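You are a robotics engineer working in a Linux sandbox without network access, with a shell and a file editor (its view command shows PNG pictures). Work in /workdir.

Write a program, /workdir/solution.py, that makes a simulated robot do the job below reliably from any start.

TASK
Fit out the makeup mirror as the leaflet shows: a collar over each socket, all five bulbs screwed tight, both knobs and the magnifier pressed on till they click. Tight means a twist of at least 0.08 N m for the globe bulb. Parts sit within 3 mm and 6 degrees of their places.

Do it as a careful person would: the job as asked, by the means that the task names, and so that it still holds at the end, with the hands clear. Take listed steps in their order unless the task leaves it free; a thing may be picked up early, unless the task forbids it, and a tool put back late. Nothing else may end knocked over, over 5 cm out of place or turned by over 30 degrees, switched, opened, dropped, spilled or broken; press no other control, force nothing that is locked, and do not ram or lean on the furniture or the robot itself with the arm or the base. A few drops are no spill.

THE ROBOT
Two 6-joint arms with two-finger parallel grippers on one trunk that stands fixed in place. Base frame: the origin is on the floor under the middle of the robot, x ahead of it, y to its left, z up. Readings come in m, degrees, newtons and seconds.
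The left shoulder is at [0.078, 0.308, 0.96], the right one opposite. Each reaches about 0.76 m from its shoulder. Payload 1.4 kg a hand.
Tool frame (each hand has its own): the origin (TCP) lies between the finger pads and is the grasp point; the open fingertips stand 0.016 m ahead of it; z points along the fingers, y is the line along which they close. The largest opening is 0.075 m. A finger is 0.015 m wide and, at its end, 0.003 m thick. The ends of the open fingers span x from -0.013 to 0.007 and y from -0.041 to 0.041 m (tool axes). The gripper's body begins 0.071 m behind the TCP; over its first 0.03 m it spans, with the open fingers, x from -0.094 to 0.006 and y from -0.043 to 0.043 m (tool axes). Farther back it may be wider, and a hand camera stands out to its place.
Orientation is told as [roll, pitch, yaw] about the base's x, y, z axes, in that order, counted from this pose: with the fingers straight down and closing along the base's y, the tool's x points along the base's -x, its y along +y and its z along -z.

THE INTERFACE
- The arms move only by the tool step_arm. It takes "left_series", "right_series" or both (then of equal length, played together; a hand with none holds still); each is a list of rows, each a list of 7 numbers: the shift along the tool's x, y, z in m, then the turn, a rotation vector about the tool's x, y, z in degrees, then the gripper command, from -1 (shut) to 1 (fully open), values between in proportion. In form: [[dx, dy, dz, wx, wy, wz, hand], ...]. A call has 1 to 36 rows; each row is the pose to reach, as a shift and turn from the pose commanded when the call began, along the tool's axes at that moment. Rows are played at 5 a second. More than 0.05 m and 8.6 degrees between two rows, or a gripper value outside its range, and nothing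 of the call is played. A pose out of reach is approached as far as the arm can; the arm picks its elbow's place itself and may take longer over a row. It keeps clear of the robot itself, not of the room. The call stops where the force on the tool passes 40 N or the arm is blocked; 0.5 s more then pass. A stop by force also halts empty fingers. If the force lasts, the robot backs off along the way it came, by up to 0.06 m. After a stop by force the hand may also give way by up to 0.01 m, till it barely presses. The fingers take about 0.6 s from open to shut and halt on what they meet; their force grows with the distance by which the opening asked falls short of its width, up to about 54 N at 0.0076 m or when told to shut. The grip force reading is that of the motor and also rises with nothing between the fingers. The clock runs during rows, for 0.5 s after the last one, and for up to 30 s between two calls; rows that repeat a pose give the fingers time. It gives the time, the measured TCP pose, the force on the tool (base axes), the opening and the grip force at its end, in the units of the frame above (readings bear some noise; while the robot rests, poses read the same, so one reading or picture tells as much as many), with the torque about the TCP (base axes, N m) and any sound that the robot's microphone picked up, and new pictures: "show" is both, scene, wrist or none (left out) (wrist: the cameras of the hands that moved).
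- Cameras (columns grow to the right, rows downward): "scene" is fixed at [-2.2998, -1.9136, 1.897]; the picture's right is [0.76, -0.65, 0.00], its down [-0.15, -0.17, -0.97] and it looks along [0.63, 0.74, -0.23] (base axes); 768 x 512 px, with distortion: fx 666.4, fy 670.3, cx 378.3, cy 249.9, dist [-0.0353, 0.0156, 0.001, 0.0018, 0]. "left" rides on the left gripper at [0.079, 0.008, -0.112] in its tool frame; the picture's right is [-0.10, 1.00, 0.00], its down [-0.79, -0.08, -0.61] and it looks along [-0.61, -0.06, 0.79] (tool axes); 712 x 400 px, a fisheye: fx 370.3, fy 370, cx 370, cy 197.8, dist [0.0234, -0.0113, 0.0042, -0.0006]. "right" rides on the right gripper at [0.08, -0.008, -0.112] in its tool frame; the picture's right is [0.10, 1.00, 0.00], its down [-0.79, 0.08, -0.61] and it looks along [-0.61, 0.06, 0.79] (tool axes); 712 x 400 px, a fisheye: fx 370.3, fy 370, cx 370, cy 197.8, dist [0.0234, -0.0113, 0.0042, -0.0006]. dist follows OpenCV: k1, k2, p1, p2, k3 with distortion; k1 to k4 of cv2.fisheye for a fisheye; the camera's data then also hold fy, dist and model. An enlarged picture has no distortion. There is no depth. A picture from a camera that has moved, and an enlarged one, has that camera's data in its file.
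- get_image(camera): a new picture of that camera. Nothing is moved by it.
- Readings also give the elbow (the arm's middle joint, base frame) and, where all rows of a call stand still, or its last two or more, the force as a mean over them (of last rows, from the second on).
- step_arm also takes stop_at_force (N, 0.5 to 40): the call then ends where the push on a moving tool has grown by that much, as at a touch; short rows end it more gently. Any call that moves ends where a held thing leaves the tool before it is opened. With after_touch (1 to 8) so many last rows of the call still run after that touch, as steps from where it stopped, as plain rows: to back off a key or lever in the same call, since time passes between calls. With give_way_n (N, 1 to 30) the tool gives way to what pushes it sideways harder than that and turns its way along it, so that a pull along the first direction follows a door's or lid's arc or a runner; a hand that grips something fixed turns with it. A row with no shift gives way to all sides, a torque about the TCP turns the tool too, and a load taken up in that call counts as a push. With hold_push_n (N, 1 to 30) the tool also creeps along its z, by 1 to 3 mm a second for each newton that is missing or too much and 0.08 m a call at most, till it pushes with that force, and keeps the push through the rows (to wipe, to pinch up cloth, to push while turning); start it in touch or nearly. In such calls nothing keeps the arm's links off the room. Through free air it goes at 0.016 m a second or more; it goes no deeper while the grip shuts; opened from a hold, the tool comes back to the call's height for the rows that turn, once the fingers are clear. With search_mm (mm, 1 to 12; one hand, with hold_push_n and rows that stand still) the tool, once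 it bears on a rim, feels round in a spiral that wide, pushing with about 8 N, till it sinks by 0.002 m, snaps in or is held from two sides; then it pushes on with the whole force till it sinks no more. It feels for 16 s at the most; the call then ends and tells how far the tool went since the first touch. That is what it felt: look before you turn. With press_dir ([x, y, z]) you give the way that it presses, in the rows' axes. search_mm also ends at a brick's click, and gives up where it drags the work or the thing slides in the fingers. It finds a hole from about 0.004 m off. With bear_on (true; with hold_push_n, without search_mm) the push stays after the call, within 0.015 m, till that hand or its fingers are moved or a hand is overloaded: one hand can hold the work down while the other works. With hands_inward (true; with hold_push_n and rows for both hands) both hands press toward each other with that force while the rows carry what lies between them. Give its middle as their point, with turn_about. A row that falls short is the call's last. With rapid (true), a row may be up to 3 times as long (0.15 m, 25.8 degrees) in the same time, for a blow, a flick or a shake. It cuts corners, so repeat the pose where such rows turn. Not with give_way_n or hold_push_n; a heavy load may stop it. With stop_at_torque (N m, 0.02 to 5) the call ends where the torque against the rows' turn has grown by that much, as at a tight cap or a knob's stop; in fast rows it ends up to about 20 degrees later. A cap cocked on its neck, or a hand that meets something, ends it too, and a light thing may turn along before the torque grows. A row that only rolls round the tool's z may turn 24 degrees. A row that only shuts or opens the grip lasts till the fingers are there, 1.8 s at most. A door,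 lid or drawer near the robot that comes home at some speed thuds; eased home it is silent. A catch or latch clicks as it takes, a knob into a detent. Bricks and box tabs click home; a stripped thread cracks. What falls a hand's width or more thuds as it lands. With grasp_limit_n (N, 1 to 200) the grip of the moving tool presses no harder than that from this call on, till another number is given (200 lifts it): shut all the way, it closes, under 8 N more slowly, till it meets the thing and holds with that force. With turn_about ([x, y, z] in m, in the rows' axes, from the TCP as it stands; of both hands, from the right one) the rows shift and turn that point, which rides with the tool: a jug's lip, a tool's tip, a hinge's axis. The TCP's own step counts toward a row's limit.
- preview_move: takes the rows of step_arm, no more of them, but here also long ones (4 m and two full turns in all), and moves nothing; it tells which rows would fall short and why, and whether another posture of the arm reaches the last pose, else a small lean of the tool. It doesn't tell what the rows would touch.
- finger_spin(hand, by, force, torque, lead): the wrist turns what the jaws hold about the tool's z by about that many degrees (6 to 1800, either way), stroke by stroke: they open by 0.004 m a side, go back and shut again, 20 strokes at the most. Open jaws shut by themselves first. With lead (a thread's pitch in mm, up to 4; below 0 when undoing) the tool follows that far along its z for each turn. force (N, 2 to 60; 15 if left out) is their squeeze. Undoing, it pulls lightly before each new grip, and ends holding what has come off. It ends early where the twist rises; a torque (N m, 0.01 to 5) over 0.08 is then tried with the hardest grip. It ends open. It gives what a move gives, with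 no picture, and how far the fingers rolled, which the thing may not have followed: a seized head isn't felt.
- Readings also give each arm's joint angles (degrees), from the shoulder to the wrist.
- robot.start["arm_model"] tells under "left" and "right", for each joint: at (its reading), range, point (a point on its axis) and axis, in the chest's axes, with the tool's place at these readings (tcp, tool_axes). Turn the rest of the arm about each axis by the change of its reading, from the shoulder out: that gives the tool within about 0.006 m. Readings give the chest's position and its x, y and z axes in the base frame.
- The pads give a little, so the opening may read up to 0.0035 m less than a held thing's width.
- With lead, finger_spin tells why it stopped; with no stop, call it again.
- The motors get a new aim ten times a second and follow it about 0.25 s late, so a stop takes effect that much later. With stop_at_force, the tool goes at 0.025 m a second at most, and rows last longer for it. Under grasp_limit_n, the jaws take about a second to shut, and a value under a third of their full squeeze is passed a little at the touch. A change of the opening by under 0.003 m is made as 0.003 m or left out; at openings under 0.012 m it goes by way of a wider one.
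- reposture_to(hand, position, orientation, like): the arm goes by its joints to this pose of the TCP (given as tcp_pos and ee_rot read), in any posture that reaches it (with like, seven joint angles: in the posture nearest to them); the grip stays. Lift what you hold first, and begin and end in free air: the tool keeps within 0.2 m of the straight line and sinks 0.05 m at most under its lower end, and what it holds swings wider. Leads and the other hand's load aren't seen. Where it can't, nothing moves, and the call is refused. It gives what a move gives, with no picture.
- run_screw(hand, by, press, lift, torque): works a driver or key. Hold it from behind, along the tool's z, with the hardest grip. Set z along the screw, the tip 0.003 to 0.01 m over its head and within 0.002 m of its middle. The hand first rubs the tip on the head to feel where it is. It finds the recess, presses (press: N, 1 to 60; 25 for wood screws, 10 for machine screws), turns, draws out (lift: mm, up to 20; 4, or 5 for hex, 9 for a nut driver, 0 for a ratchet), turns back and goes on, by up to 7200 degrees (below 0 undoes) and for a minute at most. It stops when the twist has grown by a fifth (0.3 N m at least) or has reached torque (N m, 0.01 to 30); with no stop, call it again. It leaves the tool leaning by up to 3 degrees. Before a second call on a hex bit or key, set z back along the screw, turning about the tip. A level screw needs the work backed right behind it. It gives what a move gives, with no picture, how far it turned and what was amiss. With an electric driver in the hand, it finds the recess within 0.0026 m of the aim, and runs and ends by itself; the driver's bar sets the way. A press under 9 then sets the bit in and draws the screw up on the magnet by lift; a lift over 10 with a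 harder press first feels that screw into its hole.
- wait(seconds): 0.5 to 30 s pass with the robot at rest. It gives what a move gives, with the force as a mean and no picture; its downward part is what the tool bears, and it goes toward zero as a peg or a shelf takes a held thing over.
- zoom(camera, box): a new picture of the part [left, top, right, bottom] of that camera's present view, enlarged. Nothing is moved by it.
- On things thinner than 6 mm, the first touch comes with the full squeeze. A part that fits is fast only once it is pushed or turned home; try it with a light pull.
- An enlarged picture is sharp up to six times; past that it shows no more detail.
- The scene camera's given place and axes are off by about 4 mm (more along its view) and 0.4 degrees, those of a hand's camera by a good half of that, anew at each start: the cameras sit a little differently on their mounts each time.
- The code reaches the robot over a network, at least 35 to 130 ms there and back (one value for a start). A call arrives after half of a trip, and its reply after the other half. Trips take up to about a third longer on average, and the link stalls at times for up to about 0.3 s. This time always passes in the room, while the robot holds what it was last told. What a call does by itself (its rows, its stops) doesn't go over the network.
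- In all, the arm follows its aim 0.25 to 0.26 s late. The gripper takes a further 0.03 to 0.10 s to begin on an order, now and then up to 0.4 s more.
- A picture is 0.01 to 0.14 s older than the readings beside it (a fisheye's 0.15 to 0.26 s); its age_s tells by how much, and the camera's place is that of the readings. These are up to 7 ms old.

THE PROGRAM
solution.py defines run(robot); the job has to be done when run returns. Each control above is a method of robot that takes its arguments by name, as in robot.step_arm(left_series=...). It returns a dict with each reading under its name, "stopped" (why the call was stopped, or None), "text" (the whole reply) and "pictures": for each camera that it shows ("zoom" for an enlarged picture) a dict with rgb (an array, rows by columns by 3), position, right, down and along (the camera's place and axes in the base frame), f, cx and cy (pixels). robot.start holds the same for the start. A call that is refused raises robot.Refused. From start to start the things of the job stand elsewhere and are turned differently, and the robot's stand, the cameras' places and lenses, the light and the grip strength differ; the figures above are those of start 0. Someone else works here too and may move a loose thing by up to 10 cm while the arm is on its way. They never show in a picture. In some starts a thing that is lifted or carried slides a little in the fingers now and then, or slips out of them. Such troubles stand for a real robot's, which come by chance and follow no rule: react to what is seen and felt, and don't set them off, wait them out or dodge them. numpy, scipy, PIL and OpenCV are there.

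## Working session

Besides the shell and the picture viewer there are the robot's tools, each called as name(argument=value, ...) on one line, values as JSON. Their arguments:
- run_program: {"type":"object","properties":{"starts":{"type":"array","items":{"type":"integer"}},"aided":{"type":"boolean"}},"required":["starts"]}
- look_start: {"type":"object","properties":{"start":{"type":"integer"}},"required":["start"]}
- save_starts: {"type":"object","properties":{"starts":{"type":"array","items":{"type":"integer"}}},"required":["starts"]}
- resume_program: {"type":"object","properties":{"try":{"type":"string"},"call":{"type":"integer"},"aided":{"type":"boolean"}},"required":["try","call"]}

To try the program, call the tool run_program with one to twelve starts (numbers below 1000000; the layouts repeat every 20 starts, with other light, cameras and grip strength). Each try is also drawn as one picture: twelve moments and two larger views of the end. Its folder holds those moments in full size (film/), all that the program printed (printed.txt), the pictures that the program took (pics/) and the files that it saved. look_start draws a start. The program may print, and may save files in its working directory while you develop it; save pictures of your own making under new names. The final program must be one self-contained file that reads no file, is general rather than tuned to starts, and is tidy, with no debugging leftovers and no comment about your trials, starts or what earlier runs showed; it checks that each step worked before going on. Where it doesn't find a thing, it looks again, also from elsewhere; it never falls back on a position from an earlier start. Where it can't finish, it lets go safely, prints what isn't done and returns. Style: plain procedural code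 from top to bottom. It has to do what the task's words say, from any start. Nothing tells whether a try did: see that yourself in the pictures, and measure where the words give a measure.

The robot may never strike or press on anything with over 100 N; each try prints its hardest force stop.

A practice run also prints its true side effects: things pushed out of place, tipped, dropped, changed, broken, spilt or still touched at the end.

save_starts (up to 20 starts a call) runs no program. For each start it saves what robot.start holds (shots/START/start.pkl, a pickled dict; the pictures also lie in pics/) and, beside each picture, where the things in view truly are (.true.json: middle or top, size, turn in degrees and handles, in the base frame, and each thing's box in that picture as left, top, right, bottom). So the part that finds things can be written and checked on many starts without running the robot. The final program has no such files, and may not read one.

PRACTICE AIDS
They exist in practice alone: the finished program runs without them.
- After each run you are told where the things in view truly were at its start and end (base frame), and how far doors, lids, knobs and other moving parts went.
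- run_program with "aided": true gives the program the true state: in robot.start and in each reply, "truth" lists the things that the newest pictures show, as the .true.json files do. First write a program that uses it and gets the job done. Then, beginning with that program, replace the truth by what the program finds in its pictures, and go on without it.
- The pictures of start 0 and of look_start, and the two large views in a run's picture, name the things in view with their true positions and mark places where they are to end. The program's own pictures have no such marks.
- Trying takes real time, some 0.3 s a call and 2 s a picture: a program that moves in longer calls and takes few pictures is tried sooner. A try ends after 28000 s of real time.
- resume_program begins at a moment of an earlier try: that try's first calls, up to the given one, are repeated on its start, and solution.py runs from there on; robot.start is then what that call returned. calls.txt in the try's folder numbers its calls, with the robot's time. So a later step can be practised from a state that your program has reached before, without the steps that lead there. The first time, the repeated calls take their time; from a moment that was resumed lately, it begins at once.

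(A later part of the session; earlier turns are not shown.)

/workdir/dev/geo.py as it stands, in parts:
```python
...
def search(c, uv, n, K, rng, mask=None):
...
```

run_program(starts=[336,337,338,339,340,341,342,343,344,345,346,352])

```text
start 336: the program ran to its end; ended at 1961 s after 1086 calls; force stops 0; side effects: none; picture: runs/035_start336/film.png
truly, at the start (base frame, m): makeup mirror frame middle [0.64, -0.01, 0.769], turned -90.0 degrees; bulb collar middle [0.475, 0.17, 0.755], turned -90.0 degrees; bulb collar middle [0.475, 0.24, 0.755], turned -90.0 degrees; bulb collar middle [0.545, 0.24, 0.755], turned -90.0 degrees; bulb collar middle [0.475, 0.31, 0.755], turned -90.0 degrees; bulb collar middle [0.545, 0.17, 0.755], turned -90.0 degrees; globe bulb middle [0.478, -0.196, 0.784], turned -90.0 degrees; globe bulb middle [0.478, -0.26, 0.784], turned -90.0 degrees; globe bulb middle [0.478, -0.324, 0.784], turned -90.0 degrees; globe bulb middle [0.542, -0.228, 0.784], turned -90.0 degrees; globe bulb middle [0.542, -0.292, 0.784], turned -90.0 degrees; dimmer knob middle [0.475, -0.395, 0.757], turned -90.0 degrees; dimmer knob middle [0.535, -0.395, 0.757], turned -90.0 degrees; round magnifier middle [0.55, 0.32, 0.757], turned -90.0 degrees; bulb holder middle [0.51, -0.26, 0.758], turned -90.0 degrees
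truly, at the end (base frame, m): makeup mirror frame middle [0.644, -0.014, 0.769], turned -93.0 degrees; bulb collar middle [0.579, -0.109, 0.781], turned -152.0 degrees; bulb collar middle [0.76, -0.02, 0.781], turned -116.0 degrees; bulb collar middle [0.588, 0.087, 0.781], turned -118.0 degrees; bulb collar middle [0.689, -0.115, 0.781], turned -137.0 degrees; bulb collar middle [0.698, 0.081, 0.781], turned -104.0 degrees; globe bulb middle [0.699, 0.081, 0.806], turned -65.0 degrees; globe bulb middle [0.761, -0.02, 0.806], turned -68.0 degrees; globe bulb middle [0.689, -0.115, 0.806], turned -65.0 degrees; globe bulb middle [0.579, -0.109, 0.806], turned -75.0 degrees; globe bulb middle [0.589, 0.087, 0.806], turned -49.0 degrees; dimmer knob middle [0.526, 0.032, 0.783], turned -41.0 degrees; dimmer knob middle [0.522, -0.048, 0.783], turned -49.0 degrees; round magnifier middle [0.59, -0.042, 0.784], turned -133.0 degrees; bulb holder middle [0.502, -0.261, 0.758], turned -90.0 degrees
Trying again: the collar is not where it was seen.
All parts are fitted.

start 337: the program ran to its end; ended at 1926 s after 1062 calls; force stops 0; side effects: none; picture: runs/035_start337/film.png
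truly, at the start (base frame, m): makeup mirror frame middle [0.64, -0.01, 0.769], turned -90.0 degrees; bulb collar middle [0.475, 0.17, 0.755], turned -90.0 degrees; bulb collar middle [0.475, 0.24, 0.755], turned -90.0 degrees; bulb collar middle [0.545, 0.24, 0.755], turned -90.0 degrees; bulb collar middle [0.475, 0.31, 0.755], turned -90.0 degrees; bulb collar middle [0.545, 0.17, 0.755], turned -90.0 degrees; globe bulb middle [0.478, -0.196, 0.784], turned -90.0 degrees; globe bulb middle [0.478, -0.26, 0.784], turned -90.0 degrees; globe bulb middle [0.478, -0.324, 0.784], turned -90.0 degrees; globe bulb middle [0.542, -0.228, 0.784], turned -90.0 degrees; globe bulb middle [0.542, -0.292, 0.784], turned -90.0 degrees; dimmer knob middle [0.475, -0.395, 0.757], turned -90.0 degrees; dimmer knob middle [0.535, -0.395, 0.757], turned -90.0 degrees; round magnifier middle [0.55, 0.32, 0.757], turned -90.0 degrees; bulb holder middle [0.51, -0.26, 0.758], turned -90.0 degrees
truly, at the end (base frame, m): makeup mirror frame middle [0.644, -0.016, 0.769], turned -93.0 degrees; bulb collar middle [0.76, -0.022, 0.781], turned -108.0 degrees; bulb collar middle [0.687, -0.116, 0.781], turned -127.0 degrees; bulb collar middle [0.589, 0.086, 0.781], turned -118.0 degrees; bulb collar middle [0.699, 0.079, 0.781], turned -121.0 degrees; bulb collar middle [0.578, -0.11, 0.781], turned -129.0 degrees; globe bulb middle [0.7, 0.079, 0.806], turned -65.0 degrees; globe bulb middle [0.761, -0.022, 0.806], turned -73.0 degrees; globe bulb middle [0.688, -0.116, 0.806], turned -65.0 degrees; globe bulb middle [0.578, -0.11, 0.806], turned -78.0 degrees; globe bulb middle [0.59, 0.086, 0.806], turned -49.0 degrees; dimmer knob middle [0.526, 0.032, 0.783], turned -42.0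 degrees; dimmer knob middle [0.522, -0.048, 0.783], turned -50.0 degrees; round magnifier middle [0.59, -0.042, 0.784], turned -134.0 degrees; bulb holder middle [0.502, -0.26, 0.758], turned -91.0 degrees
All parts are fitted.

start 338: the program ran to its end; ended at 1929 s after 1054 calls; force stops 0; side effects: none; picture: runs/035_start338/film.png
truly, at the start (base frame, m): makeup mirror frame middle [0.64, -0.01, 0.769], turned -90.0 degrees; bulb collar middle [0.475, 0.17, 0.755], turned -90.0 degrees; bulb collar middle [0.475, 0.24, 0.755], turned -90.0 degrees; bulb collar middle [0.545, 0.24, 0.755], turned -90.0 degrees; bulb collar middle [0.475, 0.31, 0.755], turned -90.0 degrees; bulb collar middle [0.545, 0.17, 0.755], turned -90.0 degrees; globe bulb middle [0.478, -0.196, 0.784], turned -90.0 degrees; globe bulb middle [0.478, -0.26, 0.784], turned -90.0 degrees; globe bulb middle [0.478, -0.324, 0.784], turned -90.0 degrees; globe bulb middle [0.542, -0.228, 0.784], turned -90.0 degrees; globe bulb middle [0.542, -0.292, 0.784], turned -90.0 degrees; dimmer knob middle [0.475, -0.395, 0.757], turned -90.0 degrees; dimmer knob middle [0.535, -0.395, 0.757], turned -90.0 degrees; round magnifier middle [0.55, 0.32, 0.757], turned -90.0 degrees; bulb holder middle [0.51, -0.26, 0.758], turned -90.0 degrees
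truly, at the end (base frame, m): makeup mirror frame middle [0.644, -0.012, 0.769], turned -92.0 degrees; bulb collar middle [0.761, -0.016, 0.781], turned -106.0 degrees; bulb collar middle [0.691, -0.112, 0.781], turned -126.0 degrees; bulb collar middle [0.588, 0.088, 0.781], turned -117.0 degrees; bulb collar middle [0.698, 0.084, 0.781], turned -119.0 degrees; bulb collar middle [0.581, -0.108, 0.781], turned -126.0 degrees; globe bulb middle [0.698, 0.084, 0.806], turned -64.0 degrees; globe bulb middle [0.761, -0.016, 0.806], turned -70.0 degrees; globe bulb middle [0.691, -0.112, 0.806], turned -66.0 degrees; globe bulb middle [0.581, -0.108, 0.806], turned -76.0 degrees; globe bulb middle [0.588, 0.088, 0.806], turned -48.0 degrees; dimmer knob middle [0.526, 0.032, 0.783], turned -39.0 degrees; dimmer knob middle [0.523, -0.048, 0.783], turned -48.0 degrees; round magnifier middle [0.591, -0.041, 0.784], turned -132.0 degrees; bulb holder middle [0.501, -0.262, 0.758], turned -91.0 degrees
All parts are fitted.

start 339: the program ran to its end; ended at 2101 s after 1168 calls; force stops 0; side effects: none; picture: runs/035_start339/film.png
truly, at the start (base frame, m): makeup mirror frame middle [0.64, -0.01, 0.769], turned -90.0 degrees; bulb collar middle [0.475, 0.17, 0.755], turned -90.0 degrees; bulb collar middle [0.475, 0.24, 0.755], turned -90.0 degrees; bulb collar middle [0.545, 0.24, 0.755], turned -90.0 degrees; bulb collar middle [0.475, 0.31, 0.755], turned -90.0 degrees; bulb collar middle [0.545, 0.17, 0.755], turned -90.0 degrees; globe bulb middle [0.478, -0.196, 0.784], turned -90.0 degrees; globe bulb middle [0.478, -0.26, 0.784], turned -90.0 degrees; globe bulb middle [0.478, -0.324, 0.784], turned -90.0 degrees; globe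 bulb middle [0.542, -0.228, 0.784], turned -90.0 degrees; globe bulb middle [0.542, -0.292, 0.784], turned -90.0 degrees; dimmer knob middle [0.475, -0.395, 0.757], turned -90.0 degrees; dimmer knob middle [0.535, -0.395, 0.757], turned -90.0 degrees; round magnifier middle [0.55, 0.32, 0.757], turned -90.0 degrees; bulb holder middle [0.51, -0.26, 0.758], turned -90.0 degrees
truly, at the end (base frame, m): makeup mirror frame middle [0.642, -0.009, 0.769], turned -92.0 degrees; bulb collar middle [0.758, -0.013, 0.781], turned -106.0 degrees; bulb collar middle [0.688, -0.109, 0.781], turned -126.0 degrees; bulb collar middle [0.585, 0.09, 0.781], turned -118.0 degrees; bulb collar middle [0.694, 0.087, 0.781], turned -120.0 degrees; bulb collar middle [0.579, -0.105, 0.781], turned -127.0 degrees; globe bulb middle [0.695, 0.087, 0.806], turned -65.0 degrees; globe bulb middle [0.759, -0.013, 0.806], turned -68.0 degrees; globe bulb middle [0.689, -0.109, 0.806], turned -65.0 degrees; globe bulb middle [0.579, -0.105, 0.806], turned -75.0 degrees; globe bulb middle [0.585, 0.091, 0.806], turned -48.0 degrees; dimmer knob middle [0.523, 0.034, 0.783], turned -40.0 degrees; dimmer knob middle [0.521, -0.046, 0.783], turned -49.0 degrees; round magnifier middle [0.589, -0.038, 0.784], turned -132.0 degrees; bulb holder middle [0.502, -0.261, 0.758], turned -91.0 degrees
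All parts are fitted.

start 340: the program ran to its end; ended at 2133 s after 1116 calls; force stops 0; side effects: none; picture: runs/035_start340/film.png
truly, at the start (base frame, m): makeup mirror frame middle [0.64, -0.01, 0.769], turned -90.0 degrees; bulb collar middle [0.475, 0.17, 0.755], turned -90.0 degrees; bulb collar middle [0.475, 0.24, 0.755], turned -90.0 degrees; bulb collar middle [0.545, 0.24, 0.755], turned -90.0 degrees; bulb collar middle [0.475, 0.31, 0.755], turned -90.0 degrees; bulb collar middle [0.545, 0.17, 0.755], turned -90.0 degrees; globe bulb middle [0.478, -0.196, 0.784], turned -90.0 degrees; globe bulb middle [0.478, -0.26, 0.784], turned -90.0 degrees; globe bulb middle [0.478, -0.324, 0.784], turned -90.0 degrees; globe bulb middle [0.542, -0.228, 0.784], turned -90.0 degrees; globe bulb middle [0.542, -0.292, 0.784], turned -90.0 degrees; dimmer knob middle [0.475, -0.395, 0.757], turned -90.0 degrees; dimmer knob middle [0.535, -0.395, 0.757], turned -90.0 degrees; round magnifier middle [0.55, 0.32, 0.757], turned -90.0 degrees; bulb holder middle [0.51, -0.26, 0.758], turned -90.0 degrees
truly, at the end (base frame, m): makeup mirror frame middle [0.646, -0.017, 0.769], turned -93.0 degrees; bulb collar middle [0.763, -0.024, 0.781], turned -107.0 degrees; bulb collar middle [0.69, -0.118, 0.781], turned -126.0 degrees; bulb collar middle [0.591, 0.084, 0.781], turned -118.0 degrees; bulb collar middle [0.701, 0.078, 0.781], turned -120.0 degrees; bulb collar middle [0.58, -0.112, 0.781], turned -128.0 degrees; globe bulb middle [0.701, 0.078, 0.806], turned -64.0 degrees; globe bulb middle [0.763, -0.024, 0.806], turned -71.0 degrees; globe bulb middle [0.691, -0.118, 0.806], turned -65.0 degrees; globe bulb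 middle [0.581, -0.112, 0.806], turned -74.0 degrees; globe bulb middle [0.592, 0.084, 0.806], turned -48.0 degrees; dimmer knob middle [0.528, 0.029, 0.783], turned -41.0 degrees; dimmer knob middle [0.524, -0.05, 0.783], turned -49.0 degrees; round magnifier middle [0.593, -0.044, 0.784], turned -133.0 degrees; bulb holder middle [0.502, -0.262, 0.758], turned -90.0 degrees
All parts are fitted.

start 341: the program ran to its end; ended at 1979 s after 1097 calls; force stops 0; side effects: none; picture: runs/035_start341/film.png
truly, at the start (base frame, m): makeup mirror frame middle [0.64, -0.01, 0.769], turned -90.0 degrees; bulb collar middle [0.475, 0.17, 0.755], turned -90.0 degrees; bulb collar middle [0.475, 0.24, 0.755], turned -90.0 degrees; bulb collar middle [0.545, 0.24, 0.755], turned -90.0 degrees; bulb collar middle [0.475, 0.31, 0.755], turned -90.0 degrees; bulb collar middle [0.545, 0.17, 0.755], turned -90.0 degrees; globe bulb middle [0.478, -0.196, 0.784], turned -90.0 degrees; globe bulb middle [0.478, -0.26, 0.784], turned -90.0 degrees; globe bulb middle [0.478, -0.324, 0.784], turned -90.0 degrees; globe bulb middle [0.542, -0.228, 0.784], turned -90.0 degrees; globe bulb middle [0.542, -0.292, 0.784], turned -90.0 degrees; dimmer knob middle [0.475, -0.395, 0.757], turned -90.0 degrees; dimmer knob middle [0.535, -0.395, 0.757], turned -90.0 degrees; round magnifier middle [0.55, 0.32, 0.757], turned -90.0 degrees; bulb holder middle [0.51, -0.26, 0.758], turned -90.0 degrees
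truly, at the end (base frame, m): makeup mirror frame middle [0.644, -0.011, 0.769], turned -92.0 degrees; bulb collar middle [0.761, -0.015, 0.781], turned -106.0 degrees; bulb collar middle [0.69, -0.111, 0.781], turned -125.0 degrees; bulb collar middle [0.588, 0.09, 0.781], turned -117.0 degrees; bulb collar middle [0.698, 0.085, 0.781], turned -119.0 degrees; bulb collar middle [0.58, -0.106, 0.781], turned -127.0 degrees; globe bulb middle [0.698, 0.085, 0.806], turned -63.0 degrees; globe bulb middle [0.761, -0.015, 0.806], turned -66.0 degrees; globe bulb middle [0.691, -0.111, 0.806], turned -64.0 degrees; globe bulb middle [0.581, -0.106, 0.806], turned -80.0 degrees; globe bulb middle [0.588, 0.09, 0.806], turned -48.0 degrees; dimmer knob middle [0.526, 0.034, 0.783], turned -40.0 degrees; dimmer knob middle [0.523, -0.046, 0.783], turned -49.0 degrees; round magnifier middle [0.591, -0.039, 0.784], turned -132.0 degrees; bulb holder middle [0.503, -0.261, 0.758], turned -90.0 degrees
All parts are fitted.

start 342: the program ran to its end; ended at 2032 s after 1090 calls; force stops 0; side effects: none; picture: runs/035_start342/film.png
truly, at the start (base frame, m): makeup mirror frame middle [0.639, -0.025, 0.769], turned -90.0 degrees; bulb collar middle [0.474, 0.155, 0.755], turned -90.0 degrees; bulb collar middle [0.474, 0.225, 0.755], turned -90.0 degrees; bulb collar middle [0.544, 0.225, 0.755], turned -90.0 degrees; bulb collar middle [0.475, 0.295, 0.755], turned -90.0 degrees; bulb collar middle [0.544, 0.155, 0.755], turned -90.0 degrees; globe bulb middle [0.476, -0.211, 0.784], turned -90.0 degrees; globe bulb middle [0.476, -0.275, 0.784], turned -90.0 degrees; globe bulb middle [0.476, -0.339, 0.784], turned -90.0 degrees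; globe bulb middle [0.54, -0.243, 0.784], turned -90.0 degrees; globe bulb middle [0.54, -0.307, 0.784], turned -90.0 degrees; dimmer knob middle [0.473, -0.41, 0.757], turned -90.0 degrees; dimmer knob middle [0.533, -0.41, 0.757], turned -90.0 degrees; round magnifier middle [0.55, 0.305, 0.757], turned -90.0 degrees; blue felt board middle [0.614, -0.025, 0.744], turned -90.0 degrees; bulb holder middle [0.508, -0.275, 0.758], turned -90.0 degrees
truly, at the end (base frame, m): makeup mirror frame middle [0.64, -0.029, 0.769], turned -91.0 degrees; bulb collar middle [0.757, -0.031, 0.781], turned -104.0 degrees; bulb collar middle [0.688, -0.128, 0.781], turned -124.0 degrees; bulb collar middle [0.583, 0.07, 0.781], turned -110.0 degrees; bulb collar middle [0.692, 0.068, 0.781], turned -118.0 degrees; bulb collar middle [0.578, -0.125, 0.781], turned -126.0 degrees; globe bulb middle [0.693, 0.068, 0.806], turned -61.0 degrees; globe bulb middle [0.757, -0.031, 0.806], turned -67.0 degrees; globe bulb middle [0.688, -0.128, 0.806], turned -61.0 degrees; globe bulb middle [0.583, 0.071, 0.806], turned -53.0 degrees; globe bulb middle [0.578, -0.125, 0.806], turned -63.0 degrees; dimmer knob middle [0.521, 0.014, 0.783], turned -38.0 degrees; dimmer knob middle [0.52, -0.066, 0.783], turned -47.0 degrees; round magnifier middle [0.588, -0.057, 0.784], turned -132.0 degrees; bulb holder middle [0.499, -0.277, 0.758], turned -90.0 degrees; red t-shirt middle [0.703, 0.564, 0.784], its own corners (two of the hem, then the upper outer ends) [[0.71, 0.47, 0.743], [0.684, 0.574, 0.742], [0.831, 0.483, 0.752], [0.643, 0.495, 0.741]], the middle of its top edge [0.734, 0.674, 0.745], 12% lying open
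All parts are fitted.

start 343: the program ran to its end; ended at 1966 s after 1071 calls; force stops 0; side effects: none; picture: runs/035_start343/film.png
truly, at the start (base frame, m): makeup mirror frame middle [0.64, -0.01, 0.769], turned -90.0 degrees; bulb collar middle [0.475, 0.17, 0.755], turned -90.0 degrees; bulb collar middle [0.475, 0.24, 0.755], turned -90.0 degrees; bulb collar middle [0.545, 0.24, 0.755], turned -90.0 degrees; bulb collar middle [0.475, 0.31, 0.755], turned -90.0 degrees; bulb collar middle [0.545, 0.17, 0.755], turned -90.0 degrees; globe bulb middle [0.478, -0.196, 0.784], turned -90.0 degrees; globe bulb middle [0.478, -0.26, 0.784], turned -90.0 degrees; globe bulb middle [0.478, -0.324, 0.784], turned -90.0 degrees; globe bulb middle [0.542, -0.228, 0.784], turned -90.0 degrees; globe bulb middle [0.542, -0.292, 0.784], turned -90.0 degrees; dimmer knob middle [0.475, -0.395, 0.757], turned -90.0 degrees; dimmer knob middle [0.535, -0.395, 0.757], turned -90.0 degrees; round magnifier middle [0.55, 0.32, 0.757], turned -90.0 degrees
truly, at the end (base frame, m): makeup mirror frame middle [0.646, -0.014, 0.769], turned -93.0 degrees; bulb collar middle [0.762, -0.02, 0.781], turned -108.0 degrees; bulb collar middle [0.691, -0.114, 0.781], turned -127.0 degrees; bulb collar middle [0.59, 0.086, 0.781], turned -118.0 degrees; bulb collar middle [0.7, 0.081, 0.781], turned -121.0 degrees; bulb collar middle [0.581, -0.109, 0.781], turned -128.0 degrees; globe bulb middle [0.7, 0.081, 0.806], turned -64.0 degrees; globe bulb middle [0.763, -0.02, 0.806], turned -70.0 degrees; globe bulb middle [0.691, -0.115, 0.806], turned -66.0 degrees; globe bulb middle [0.581, -0.109, 0.806], turned -76.0 degrees; globe bulb middle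 [0.59, 0.086, 0.806], turned -51.0 degrees; dimmer knob middle [0.528, 0.031, 0.783], turned -42.0 degrees; dimmer knob middle [0.524, -0.049, 0.783], turned -50.0 degrees; round magnifier middle [0.592, -0.042, 0.784], turned -133.0 degrees; bulb holder middle [0.503, -0.26, 0.758], turned -90.0 degrees
All parts are fitted.

start 344: the program ran to its end; ended at 1977 s after 1071 calls; force stops 0; side effects: none; picture: runs/035_start344/film.png
truly, at the start (base frame, m): makeup mirror frame middle [0.647, -0.037, 0.769], turned -92.0 degrees; bulb collar middle [0.487, 0.147, 0.755], turned -92.0 degrees; bulb collar middle [0.489, 0.217, 0.755], turned -92.0 degrees; bulb collar middle [0.559, 0.215, 0.755], turned -92.0 degrees; bulb collar middle [0.491, 0.287, 0.755], turned -92.0 degrees; bulb collar middle [0.557, 0.145, 0.755], turned -92.0 degrees; globe bulb middle [0.48, -0.219, 0.784], turned -92.0 degrees; globe bulb middle [0.478, -0.283, 0.784], turned -92.0 degrees; globe bulb middle [0.476, -0.347, 0.784], turned -92.0 degrees; globe bulb middle [0.543, -0.252, 0.784], turned -92.0 degrees; globe bulb middle [0.541, -0.316, 0.784], turned -92.0 degrees; dimmer knob middle [0.471, -0.417, 0.757], turned -92.0 degrees; dimmer knob middle [0.531, -0.419, 0.757], turned -92.0 degrees; round magnifier middle [0.566, 0.295, 0.757], turned -92.0 degrees; bulb holder middle [0.51, -0.284, 0.758], turned -92.0 degrees
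truly, at the end (base frame, m): makeup mirror frame middle [0.648, -0.033, 0.769], turned -90.0 degrees; bulb collar middle [0.699, -0.13, 0.781], turned -114.0 degrees; bulb collar middle [0.765, -0.032, 0.781], turned -109.0 degrees; bulb collar middle [0.588, 0.065, 0.781], turned -110.0 degrees; bulb collar middle [0.697, 0.066, 0.781], turned -113.0 degrees; bulb collar middle [0.589, -0.131, 0.781], turned -122.0 degrees; globe bulb middle [0.698, 0.066, 0.806], turned -59.0 degrees; globe bulb middle [0.765, -0.032, 0.806], turned -61.0 degrees; globe bulb middle [0.699, -0.13, 0.806], turned -59.0 degrees; globe bulb middle [0.588, 0.065, 0.806], turned -53.0 degrees; globe bulb middle [0.589, -0.131, 0.806], turned -61.0 degrees; dimmer knob middle [0.528, 0.007, 0.783], turned -35.0 degrees; dimmer knob middle [0.529, -0.073, 0.783], turned -43.0 degrees; round magnifier middle [0.597, -0.063, 0.784], turned -126.0 degrees; bulb holder middle [0.501, -0.285, 0.758], turned -91.0 degrees
All parts are fitted.

start 345: the program ran to its end; ended at 1981 s after 1041 calls; force stops 0; side effects: none; picture: runs/035_start345/film.png
truly, at the start (base frame, m): makeup mirror frame middle [0.64, -0.01, 0.769], turned -90.0 degrees; bulb collar middle [0.475, 0.17, 0.755], turned -90.0 degrees; bulb collar middle [0.475, 0.24, 0.755], turned -90.0 degrees; bulb collar middle [0.545, 0.24, 0.755], turned -90.0 degrees; bulb collar middle [0.475, 0.31, 0.755], turned -90.0 degrees; bulb collar middle [0.545, 0.17, 0.755], turned -90.0 degrees; globe bulb middle [0.478, -0.196, 0.784], turned -90.0 degrees; globe bulb middle [0.478, -0.26, 0.784], turned -90.0 degrees; globe bulb middle [0.478, -0.324, 0.784], turned -90.0 degrees; globe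 bulb middle [0.542, -0.228, 0.784], turned -90.0 degrees; globe bulb middle [0.542, -0.292, 0.784], turned -90.0 degrees; dimmer knob middle [0.475, -0.395, 0.757], turned -90.0 degrees; dimmer knob middle [0.535, -0.395, 0.757], turned -90.0 degrees; round magnifier middle [0.55, 0.32, 0.757], turned -90.0 degrees; bulb holder middle [0.51, -0.26, 0.758], turned -90.0 degrees
truly, at the end (base frame, m): makeup mirror frame middle [0.646, -0.013, 0.769], turned -92.0 degrees; bulb collar middle [0.763, -0.017, 0.781], turned -107.0 degrees; bulb collar middle [0.693, -0.113, 0.781], turned -126.0 degrees; bulb collar middle [0.589, 0.086, 0.781], turned -117.0 degrees; bulb collar middle [0.699, 0.083, 0.781], turned -120.0 degrees; bulb collar middle [0.583, -0.109, 0.781], turned -127.0 degrees; globe bulb middle [0.7, 0.083, 0.806], turned -65.0 degrees; globe bulb middle [0.763, -0.017, 0.806], turned -68.0 degrees; globe bulb middle [0.693, -0.113, 0.806], turned -64.0 degrees; globe bulb middle [0.583, -0.109, 0.806], turned -75.0 degrees; globe bulb middle [0.59, 0.087, 0.806], turned -47.0 degrees; dimmer knob middle [0.528, 0.031, 0.783], turned -40.0 degrees; dimmer knob middle [0.525, -0.049, 0.783], turned -49.0 degrees; round magnifier middle [0.593, -0.042, 0.784], turned -132.0 degrees; bulb holder middle [0.503, -0.261, 0.758], turned -90.0 degrees
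All parts are fitted.

start 346: the program ran to its end; ended at 2013 s after 1037 calls; force stops 0; side effects: none; picture: runs/035_start346/film.png
truly, at the start (base frame, m): makeup mirror frame middle [0.64, -0.01, 0.769], turned -90.0 degrees; bulb collar middle [0.475, 0.17, 0.755], turned -90.0 degrees; bulb collar middle [0.475, 0.24, 0.755], turned -90.0 degrees; bulb collar middle [0.545, 0.24, 0.755], turned -90.0 degrees; bulb collar middle [0.475, 0.31, 0.755], turned -90.0 degrees; bulb collar middle [0.545, 0.17, 0.755], turned -90.0 degrees; globe bulb middle [0.478, -0.196, 0.784], turned -90.0 degrees; globe bulb middle [0.478, -0.26, 0.784], turned -90.0 degrees; globe bulb middle [0.478, -0.324, 0.784], turned -90.0 degrees; globe bulb middle [0.542, -0.228, 0.784], turned -90.0 degrees; globe bulb middle [0.542, -0.292, 0.784], turned -90.0 degrees; dimmer knob middle [0.475, -0.395, 0.757], turned -90.0 degrees; dimmer knob middle [0.535, -0.395, 0.757], turned -90.0 degrees; round magnifier middle [0.55, 0.32, 0.757], turned -90.0 degrees; bulb holder middle [0.51, -0.26, 0.758], turned -90.0 degrees; blue felt board middle [0.615, -0.01, 0.744], turned -90.0 degrees
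truly, at the end (base frame, m): makeup mirror frame middle [0.64, -0.01, 0.769], turned -91.0 degrees; bulb collar middle [0.757, -0.012, 0.781], turned -106.0 degrees; bulb collar middle [0.688, -0.108, 0.781], turned -126.0 degrees; bulb collar middle [0.582, 0.089, 0.781], turned -118.0 degrees; bulb collar middle [0.691, 0.087, 0.781], turned -120.0 degrees; bulb collar middle [0.578, -0.106, 0.781], turned -127.0 degrees; globe bulb middle [0.692, 0.087, 0.806], turned -64.0 degrees; globe bulb middle [0.757, -0.012, 0.806], turned -67.0 degrees; globe bulb middle [0.688, -0.109, 0.806], turned -64.0 degrees; globe bulb middle [0.578, -0.107, 0.806], turned -76.0 degrees; globe bulb middle [0.582, 0.089, 0.806], turned -48.0 degrees; dimmer knob middle [0.521, 0.032, 0.783], turned -38.0 degrees; dimmer knob middle [0.519, -0.048, 0.783], turned -48.0 degrees; round magnifier middle [0.587, -0.039, 0.784], turned -133.0 degrees; bulb holder middle [0.498, -0.261, 0.758], turned -91.0 degrees; red t-shirt middle [0.703, 0.564, 0.784], its own corners (two of the hem, then the upper outer ends) [[0.71, 0.47, 0.743], [0.684, 0.574, 0.742], [0.831, 0.483, 0.752], [0.643, 0.495, 0.741]], the middle of its top edge [0.734, 0.674, 0.745], 12% lying open
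All parts are fitted.

start 352: the program ran to its end; ended at 2016 s after 1067 calls; force stops 0; side effects: none; picture: runs/035_start352/film.png
truly, at the start (base frame, m): makeup mirror frame middle [0.647, -0.029, 0.769], turned -91.0 degrees; bulb collar middle [0.485, 0.154, 0.755], turned -91.0 degrees; bulb collar middle [0.487, 0.224, 0.755], turned -91.0 degrees; bulb collar middle [0.557, 0.223, 0.755], turned -91.0 degrees; bulb collar middle [0.488, 0.294, 0.755], turned -91.0 degrees; bulb collar middle [0.555, 0.153, 0.755], turned -91.0 degrees; globe bulb middle [0.481, -0.212, 0.784], turned -91.0 degrees; globe bulb middle [0.479, -0.276, 0.784], turned -91.0 degrees; globe bulb middle [0.478, -0.339, 0.784], turned -91.0 degrees; globe bulb middle [0.544, -0.245, 0.784], turned -91.0 degrees; globe bulb middle [0.543, -0.309, 0.784], turned -91.0 degrees; dimmer knob middle [0.474, -0.41, 0.757], turned -91.0 degrees; dimmer knob middle [0.534, -0.412, 0.757], turned -91.0 degrees; round magnifier middle [0.563, 0.303, 0.757], turned -91.0 degrees
truly, at the end (base frame, m): makeup mirror frame middle [0.655, -0.03, 0.769], turned -91.0 degrees; bulb collar middle [0.772, -0.033, 0.781], turned -104.0 degrees; bulb collar middle [0.702, -0.129, 0.781], turned -123.0 degrees; bulb collar middle [0.597, 0.069, 0.781], turned -113.0 degrees; bulb collar middle [0.707, 0.067, 0.781], turned -116.0 degrees; bulb collar middle [0.592, -0.126, 0.781], turned -125.0 degrees; globe bulb middle [0.707, 0.067, 0.806], turned -62.0 degrees; globe bulb middle [0.772, -0.033, 0.806], turned -99.0 degrees; globe bulb middle [0.703, -0.129, 0.806], turned -62.0 degrees; globe bulb middle [0.593, -0.126, 0.806], turned -75.0 degrees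; globe bulb middle [0.598, 0.07, 0.806], turned -48.0 degrees; dimmer knob middle [0.536, 0.013, 0.783], turned -38.0 degrees; dimmer knob middle [0.534, -0.067, 0.783], turned -47.0 degrees; round magnifier middle [0.602, -0.059, 0.784], turned -129.0 degrees; bulb holder middle [0.504, -0.276, 0.758], turned -92.0 degrees
All parts are fitted.
```

```bash
cd /workdir; python3 - <<'EOF'
L=[l.split() for l in open('/workdir/runs/035_start352/calls.txt')]
s=''.join({'step_arm':'s','get_image':'i','zoom':'z'}[l[3]] for l in L)
import re
for m in re.finditer(r'(s{20,}iz)+(s+iz)+',s): print(m.start()+1,m.end(),L[m.start()][1],L[m.end()-1][1],m.group(0))
m=re.search(r'(s{20,}iz)+(s+iz)+',s); print(s[m.start()-60:m.start()]); print(L[m.end()-16:m.end()+2])
EOF
```

```text
368 479 588.1 826.4 ssssssssssssssssssssssssizssssssssssssssssssssssssizssssssssssssssssssssssssizssssssssssssssssssssssssizssssssiz
512 617 880.2 1104.3 ssssssssssssssssssssssssizssssssssssssssssssssssssizssssssssssssssssssssssssizssssssssssssssssssizssssssiz
648 759 1155.3 1388.9 ssssssssssssssssssssssssizssssssssssssssssssssssssizssssssssssssssssssssssssizssssssssssssssssssssssssizssssssiz
807 912 1477.1 1701.3 ssssssssssssssssssssssssizssssssssssssssssssssssssizssssssssssssssssssssssssizssssssssssssssssssizssssssiz
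943 1048 1750.6 1974.7 ssssssssssssssssssssssssizssssssssssssssssssssssssizssssssssssssssssssssssssizssssssssssssssssssizssssssiz
zsssizsssisisisszsizsisizsssizssssisisszsizsisisisizssssssiz
[['464', '805.9', 's', 'step_arm'], ['465', '806.8', 's', 'step_arm'], ['466', '810.6', 's', 'step_arm'], ['467', '811.5', 's', 'step_arm'], ['468', '813.1', 's', 'step_arm'], ['469', '816.6', 's', 'step_arm'], ['470', '816.7', 's', 'get_image'], ['471', '816.9', 's', 'zoom'], ['472', '819.1', 's', 'step_arm'], ['473', '820.0', 's', 'step_arm'], ['474', '821.1', 's', 'step_arm'], ['475', '821.9', 's', 'step_arm'], ['476', '823.5', 's', 'step_arm'], ['477', '826.0', 's', 'step_arm'], ['478', '826.1', 's', 'get_image'], ['479', '826.4', 's', 'zoom'], ['480', '829.0', 's', 'step_arm'], ['481', '830.9', 's', 'step_arm']]
```

View /workdir/runs/035_start352/film.png

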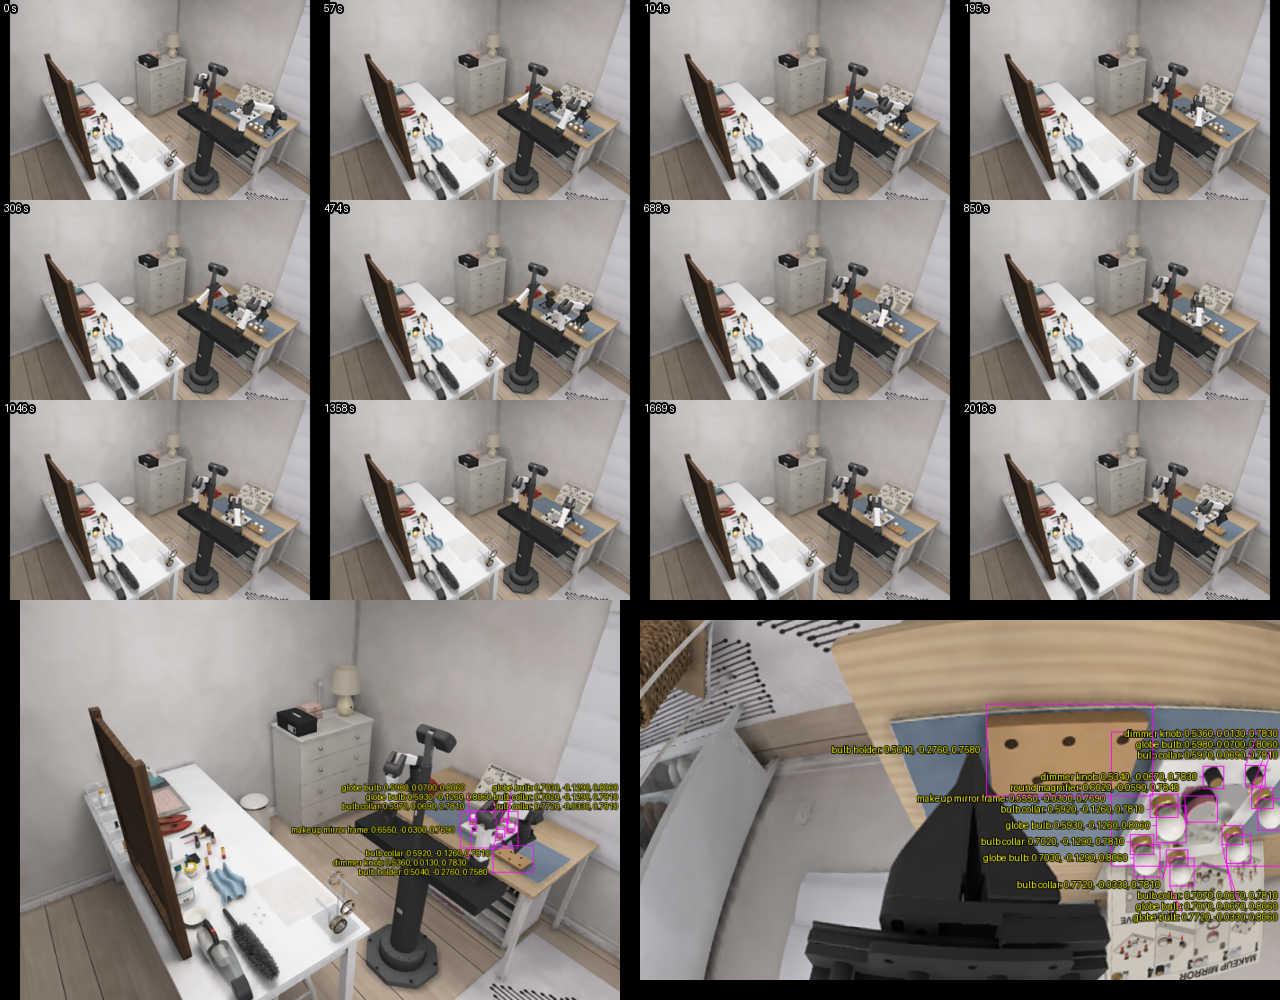

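```bash
cd /workdir; cat > solution.py <<'EOF'
def run(robot):
    s = robot.start
    print(s['stopped'], s['right_wrist_torque'], s['right_width'], [(t['centre'], t['yaw'], t['tilt']) for t in s.get('truth', []) if 'globe' in t['name'] and t['centre'][2] > 0.8])
    r = robot.wait(seconds=1)
    print('at rest', r['right_wrist_torque'])
EOF
```

```text
(no output)
```

resume_program(try="035_start352", call=474, aided=true)

```text
start 352: the program ran to its end; ended at 823 s after 1 calls; force stops 0; side effects: glam bulb is still touched; picture: runs/036_start352/film.png
truly, at the start (base frame, m): makeup mirror frame middle [0.647, -0.029, 0.769], turned -91.0 degrees; bulb collar middle [0.485, 0.154, 0.755], turned -91.0 degrees; bulb collar middle [0.487, 0.224, 0.755], turned -91.0 degrees; bulb collar middle [0.557, 0.223, 0.755], turned -91.0 degrees; bulb collar middle [0.488, 0.294, 0.755], turned -91.0 degrees; bulb collar middle [0.555, 0.153, 0.755], turned -91.0 degrees; globe bulb middle [0.481, -0.212, 0.784], turned -91.0 degrees; globe bulb middle [0.479, -0.276, 0.784], turned -91.0 degrees; globe bulb middle [0.478, -0.339, 0.784], turned -91.0 degrees; globe bulb middle [0.544, -0.245, 0.784], turned -91.0 degrees; globe bulb middle [0.543, -0.309, 0.784], turned -91.0 degrees; dimmer knob middle [0.474, -0.41, 0.757], turned -91.0 degrees; dimmer knob middle [0.534, -0.412, 0.757], turned -91.0 degrees; round magnifier middle [0.563, 0.303, 0.757], turned -91.0 degrees
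truly, at the end (base frame, m): makeup mirror frame middle [0.475, -0.019, 0.769], turned -91.0 degrees; bulb collar middle [0.592, -0.021, 0.781], turned -104.0 degrees; bulb collar middle [0.523, -0.118, 0.781], turned -122.0 degrees; bulb collar middle [0.417, 0.08, 0.781], turned -113.0 degrees; bulb collar middle [0.527, 0.078, 0.781], turned -116.0 degrees; bulb collar middle [0.413, -0.115, 0.781], turned -124.0 degrees; globe bulb middle [0.48, -0.212, 0.784], turned -91.0 degrees; globe bulb middle [0.592, -0.021, 0.806], turned -99.0 degrees; globe bulb middle [0.477, -0.34, 0.784], turned -91.0 degrees; globe bulb middle [0.543, -0.245, 0.784], turned -91.0 degrees; globe bulb middle [0.542, -0.309, 0.784], turned -91.0 degrees; dimmer knob middle [0.356, 0.024, 0.783], turned -38.0 degrees; dimmer knob middle [0.355, -0.056, 0.783], turned -47.0 degrees; round magnifier middle [0.423, -0.048, 0.784], turned -129.0 degrees; blue felt board middle [0.621, -0.028, 0.744], turned -91.0 degrees; bulb holder middle [0.51, -0.276, 0.758], turned -91.0 degrees
stopped in row 3 (right hand): the torque grew by the amount asked; the commanded pose is now the measured one [0.07, 0.03, -0.02] 0.0405 [([0.592, -0.021, 0.806], -99.0, 0)]
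at rest [0.07, 0.04, 0.08]
```

```bash
cd /workdir; cp dev/sol_035_clean.py solution.py; md5sum solution.py
```

```text
6aa18fb92838b83994558c29560dad34  solution.py
```

```bash
cd /workdir && md5sum solution.py dev/sol_035_clean.py && python3 -c "import ast;ast.parse(open('solution.py').read());print('parses ok')" && grep -nE "open\(|pickle|np\.load|truth|imwrite|imread" solution.py | head; wc -l solution.py
```

```text
6aa18fb92838b83994558c29560dad34  solution.py
6aa18fb92838b83994558c29560dad34  dev/sol_035_clean.py
parses ok
1453 solution.py
```

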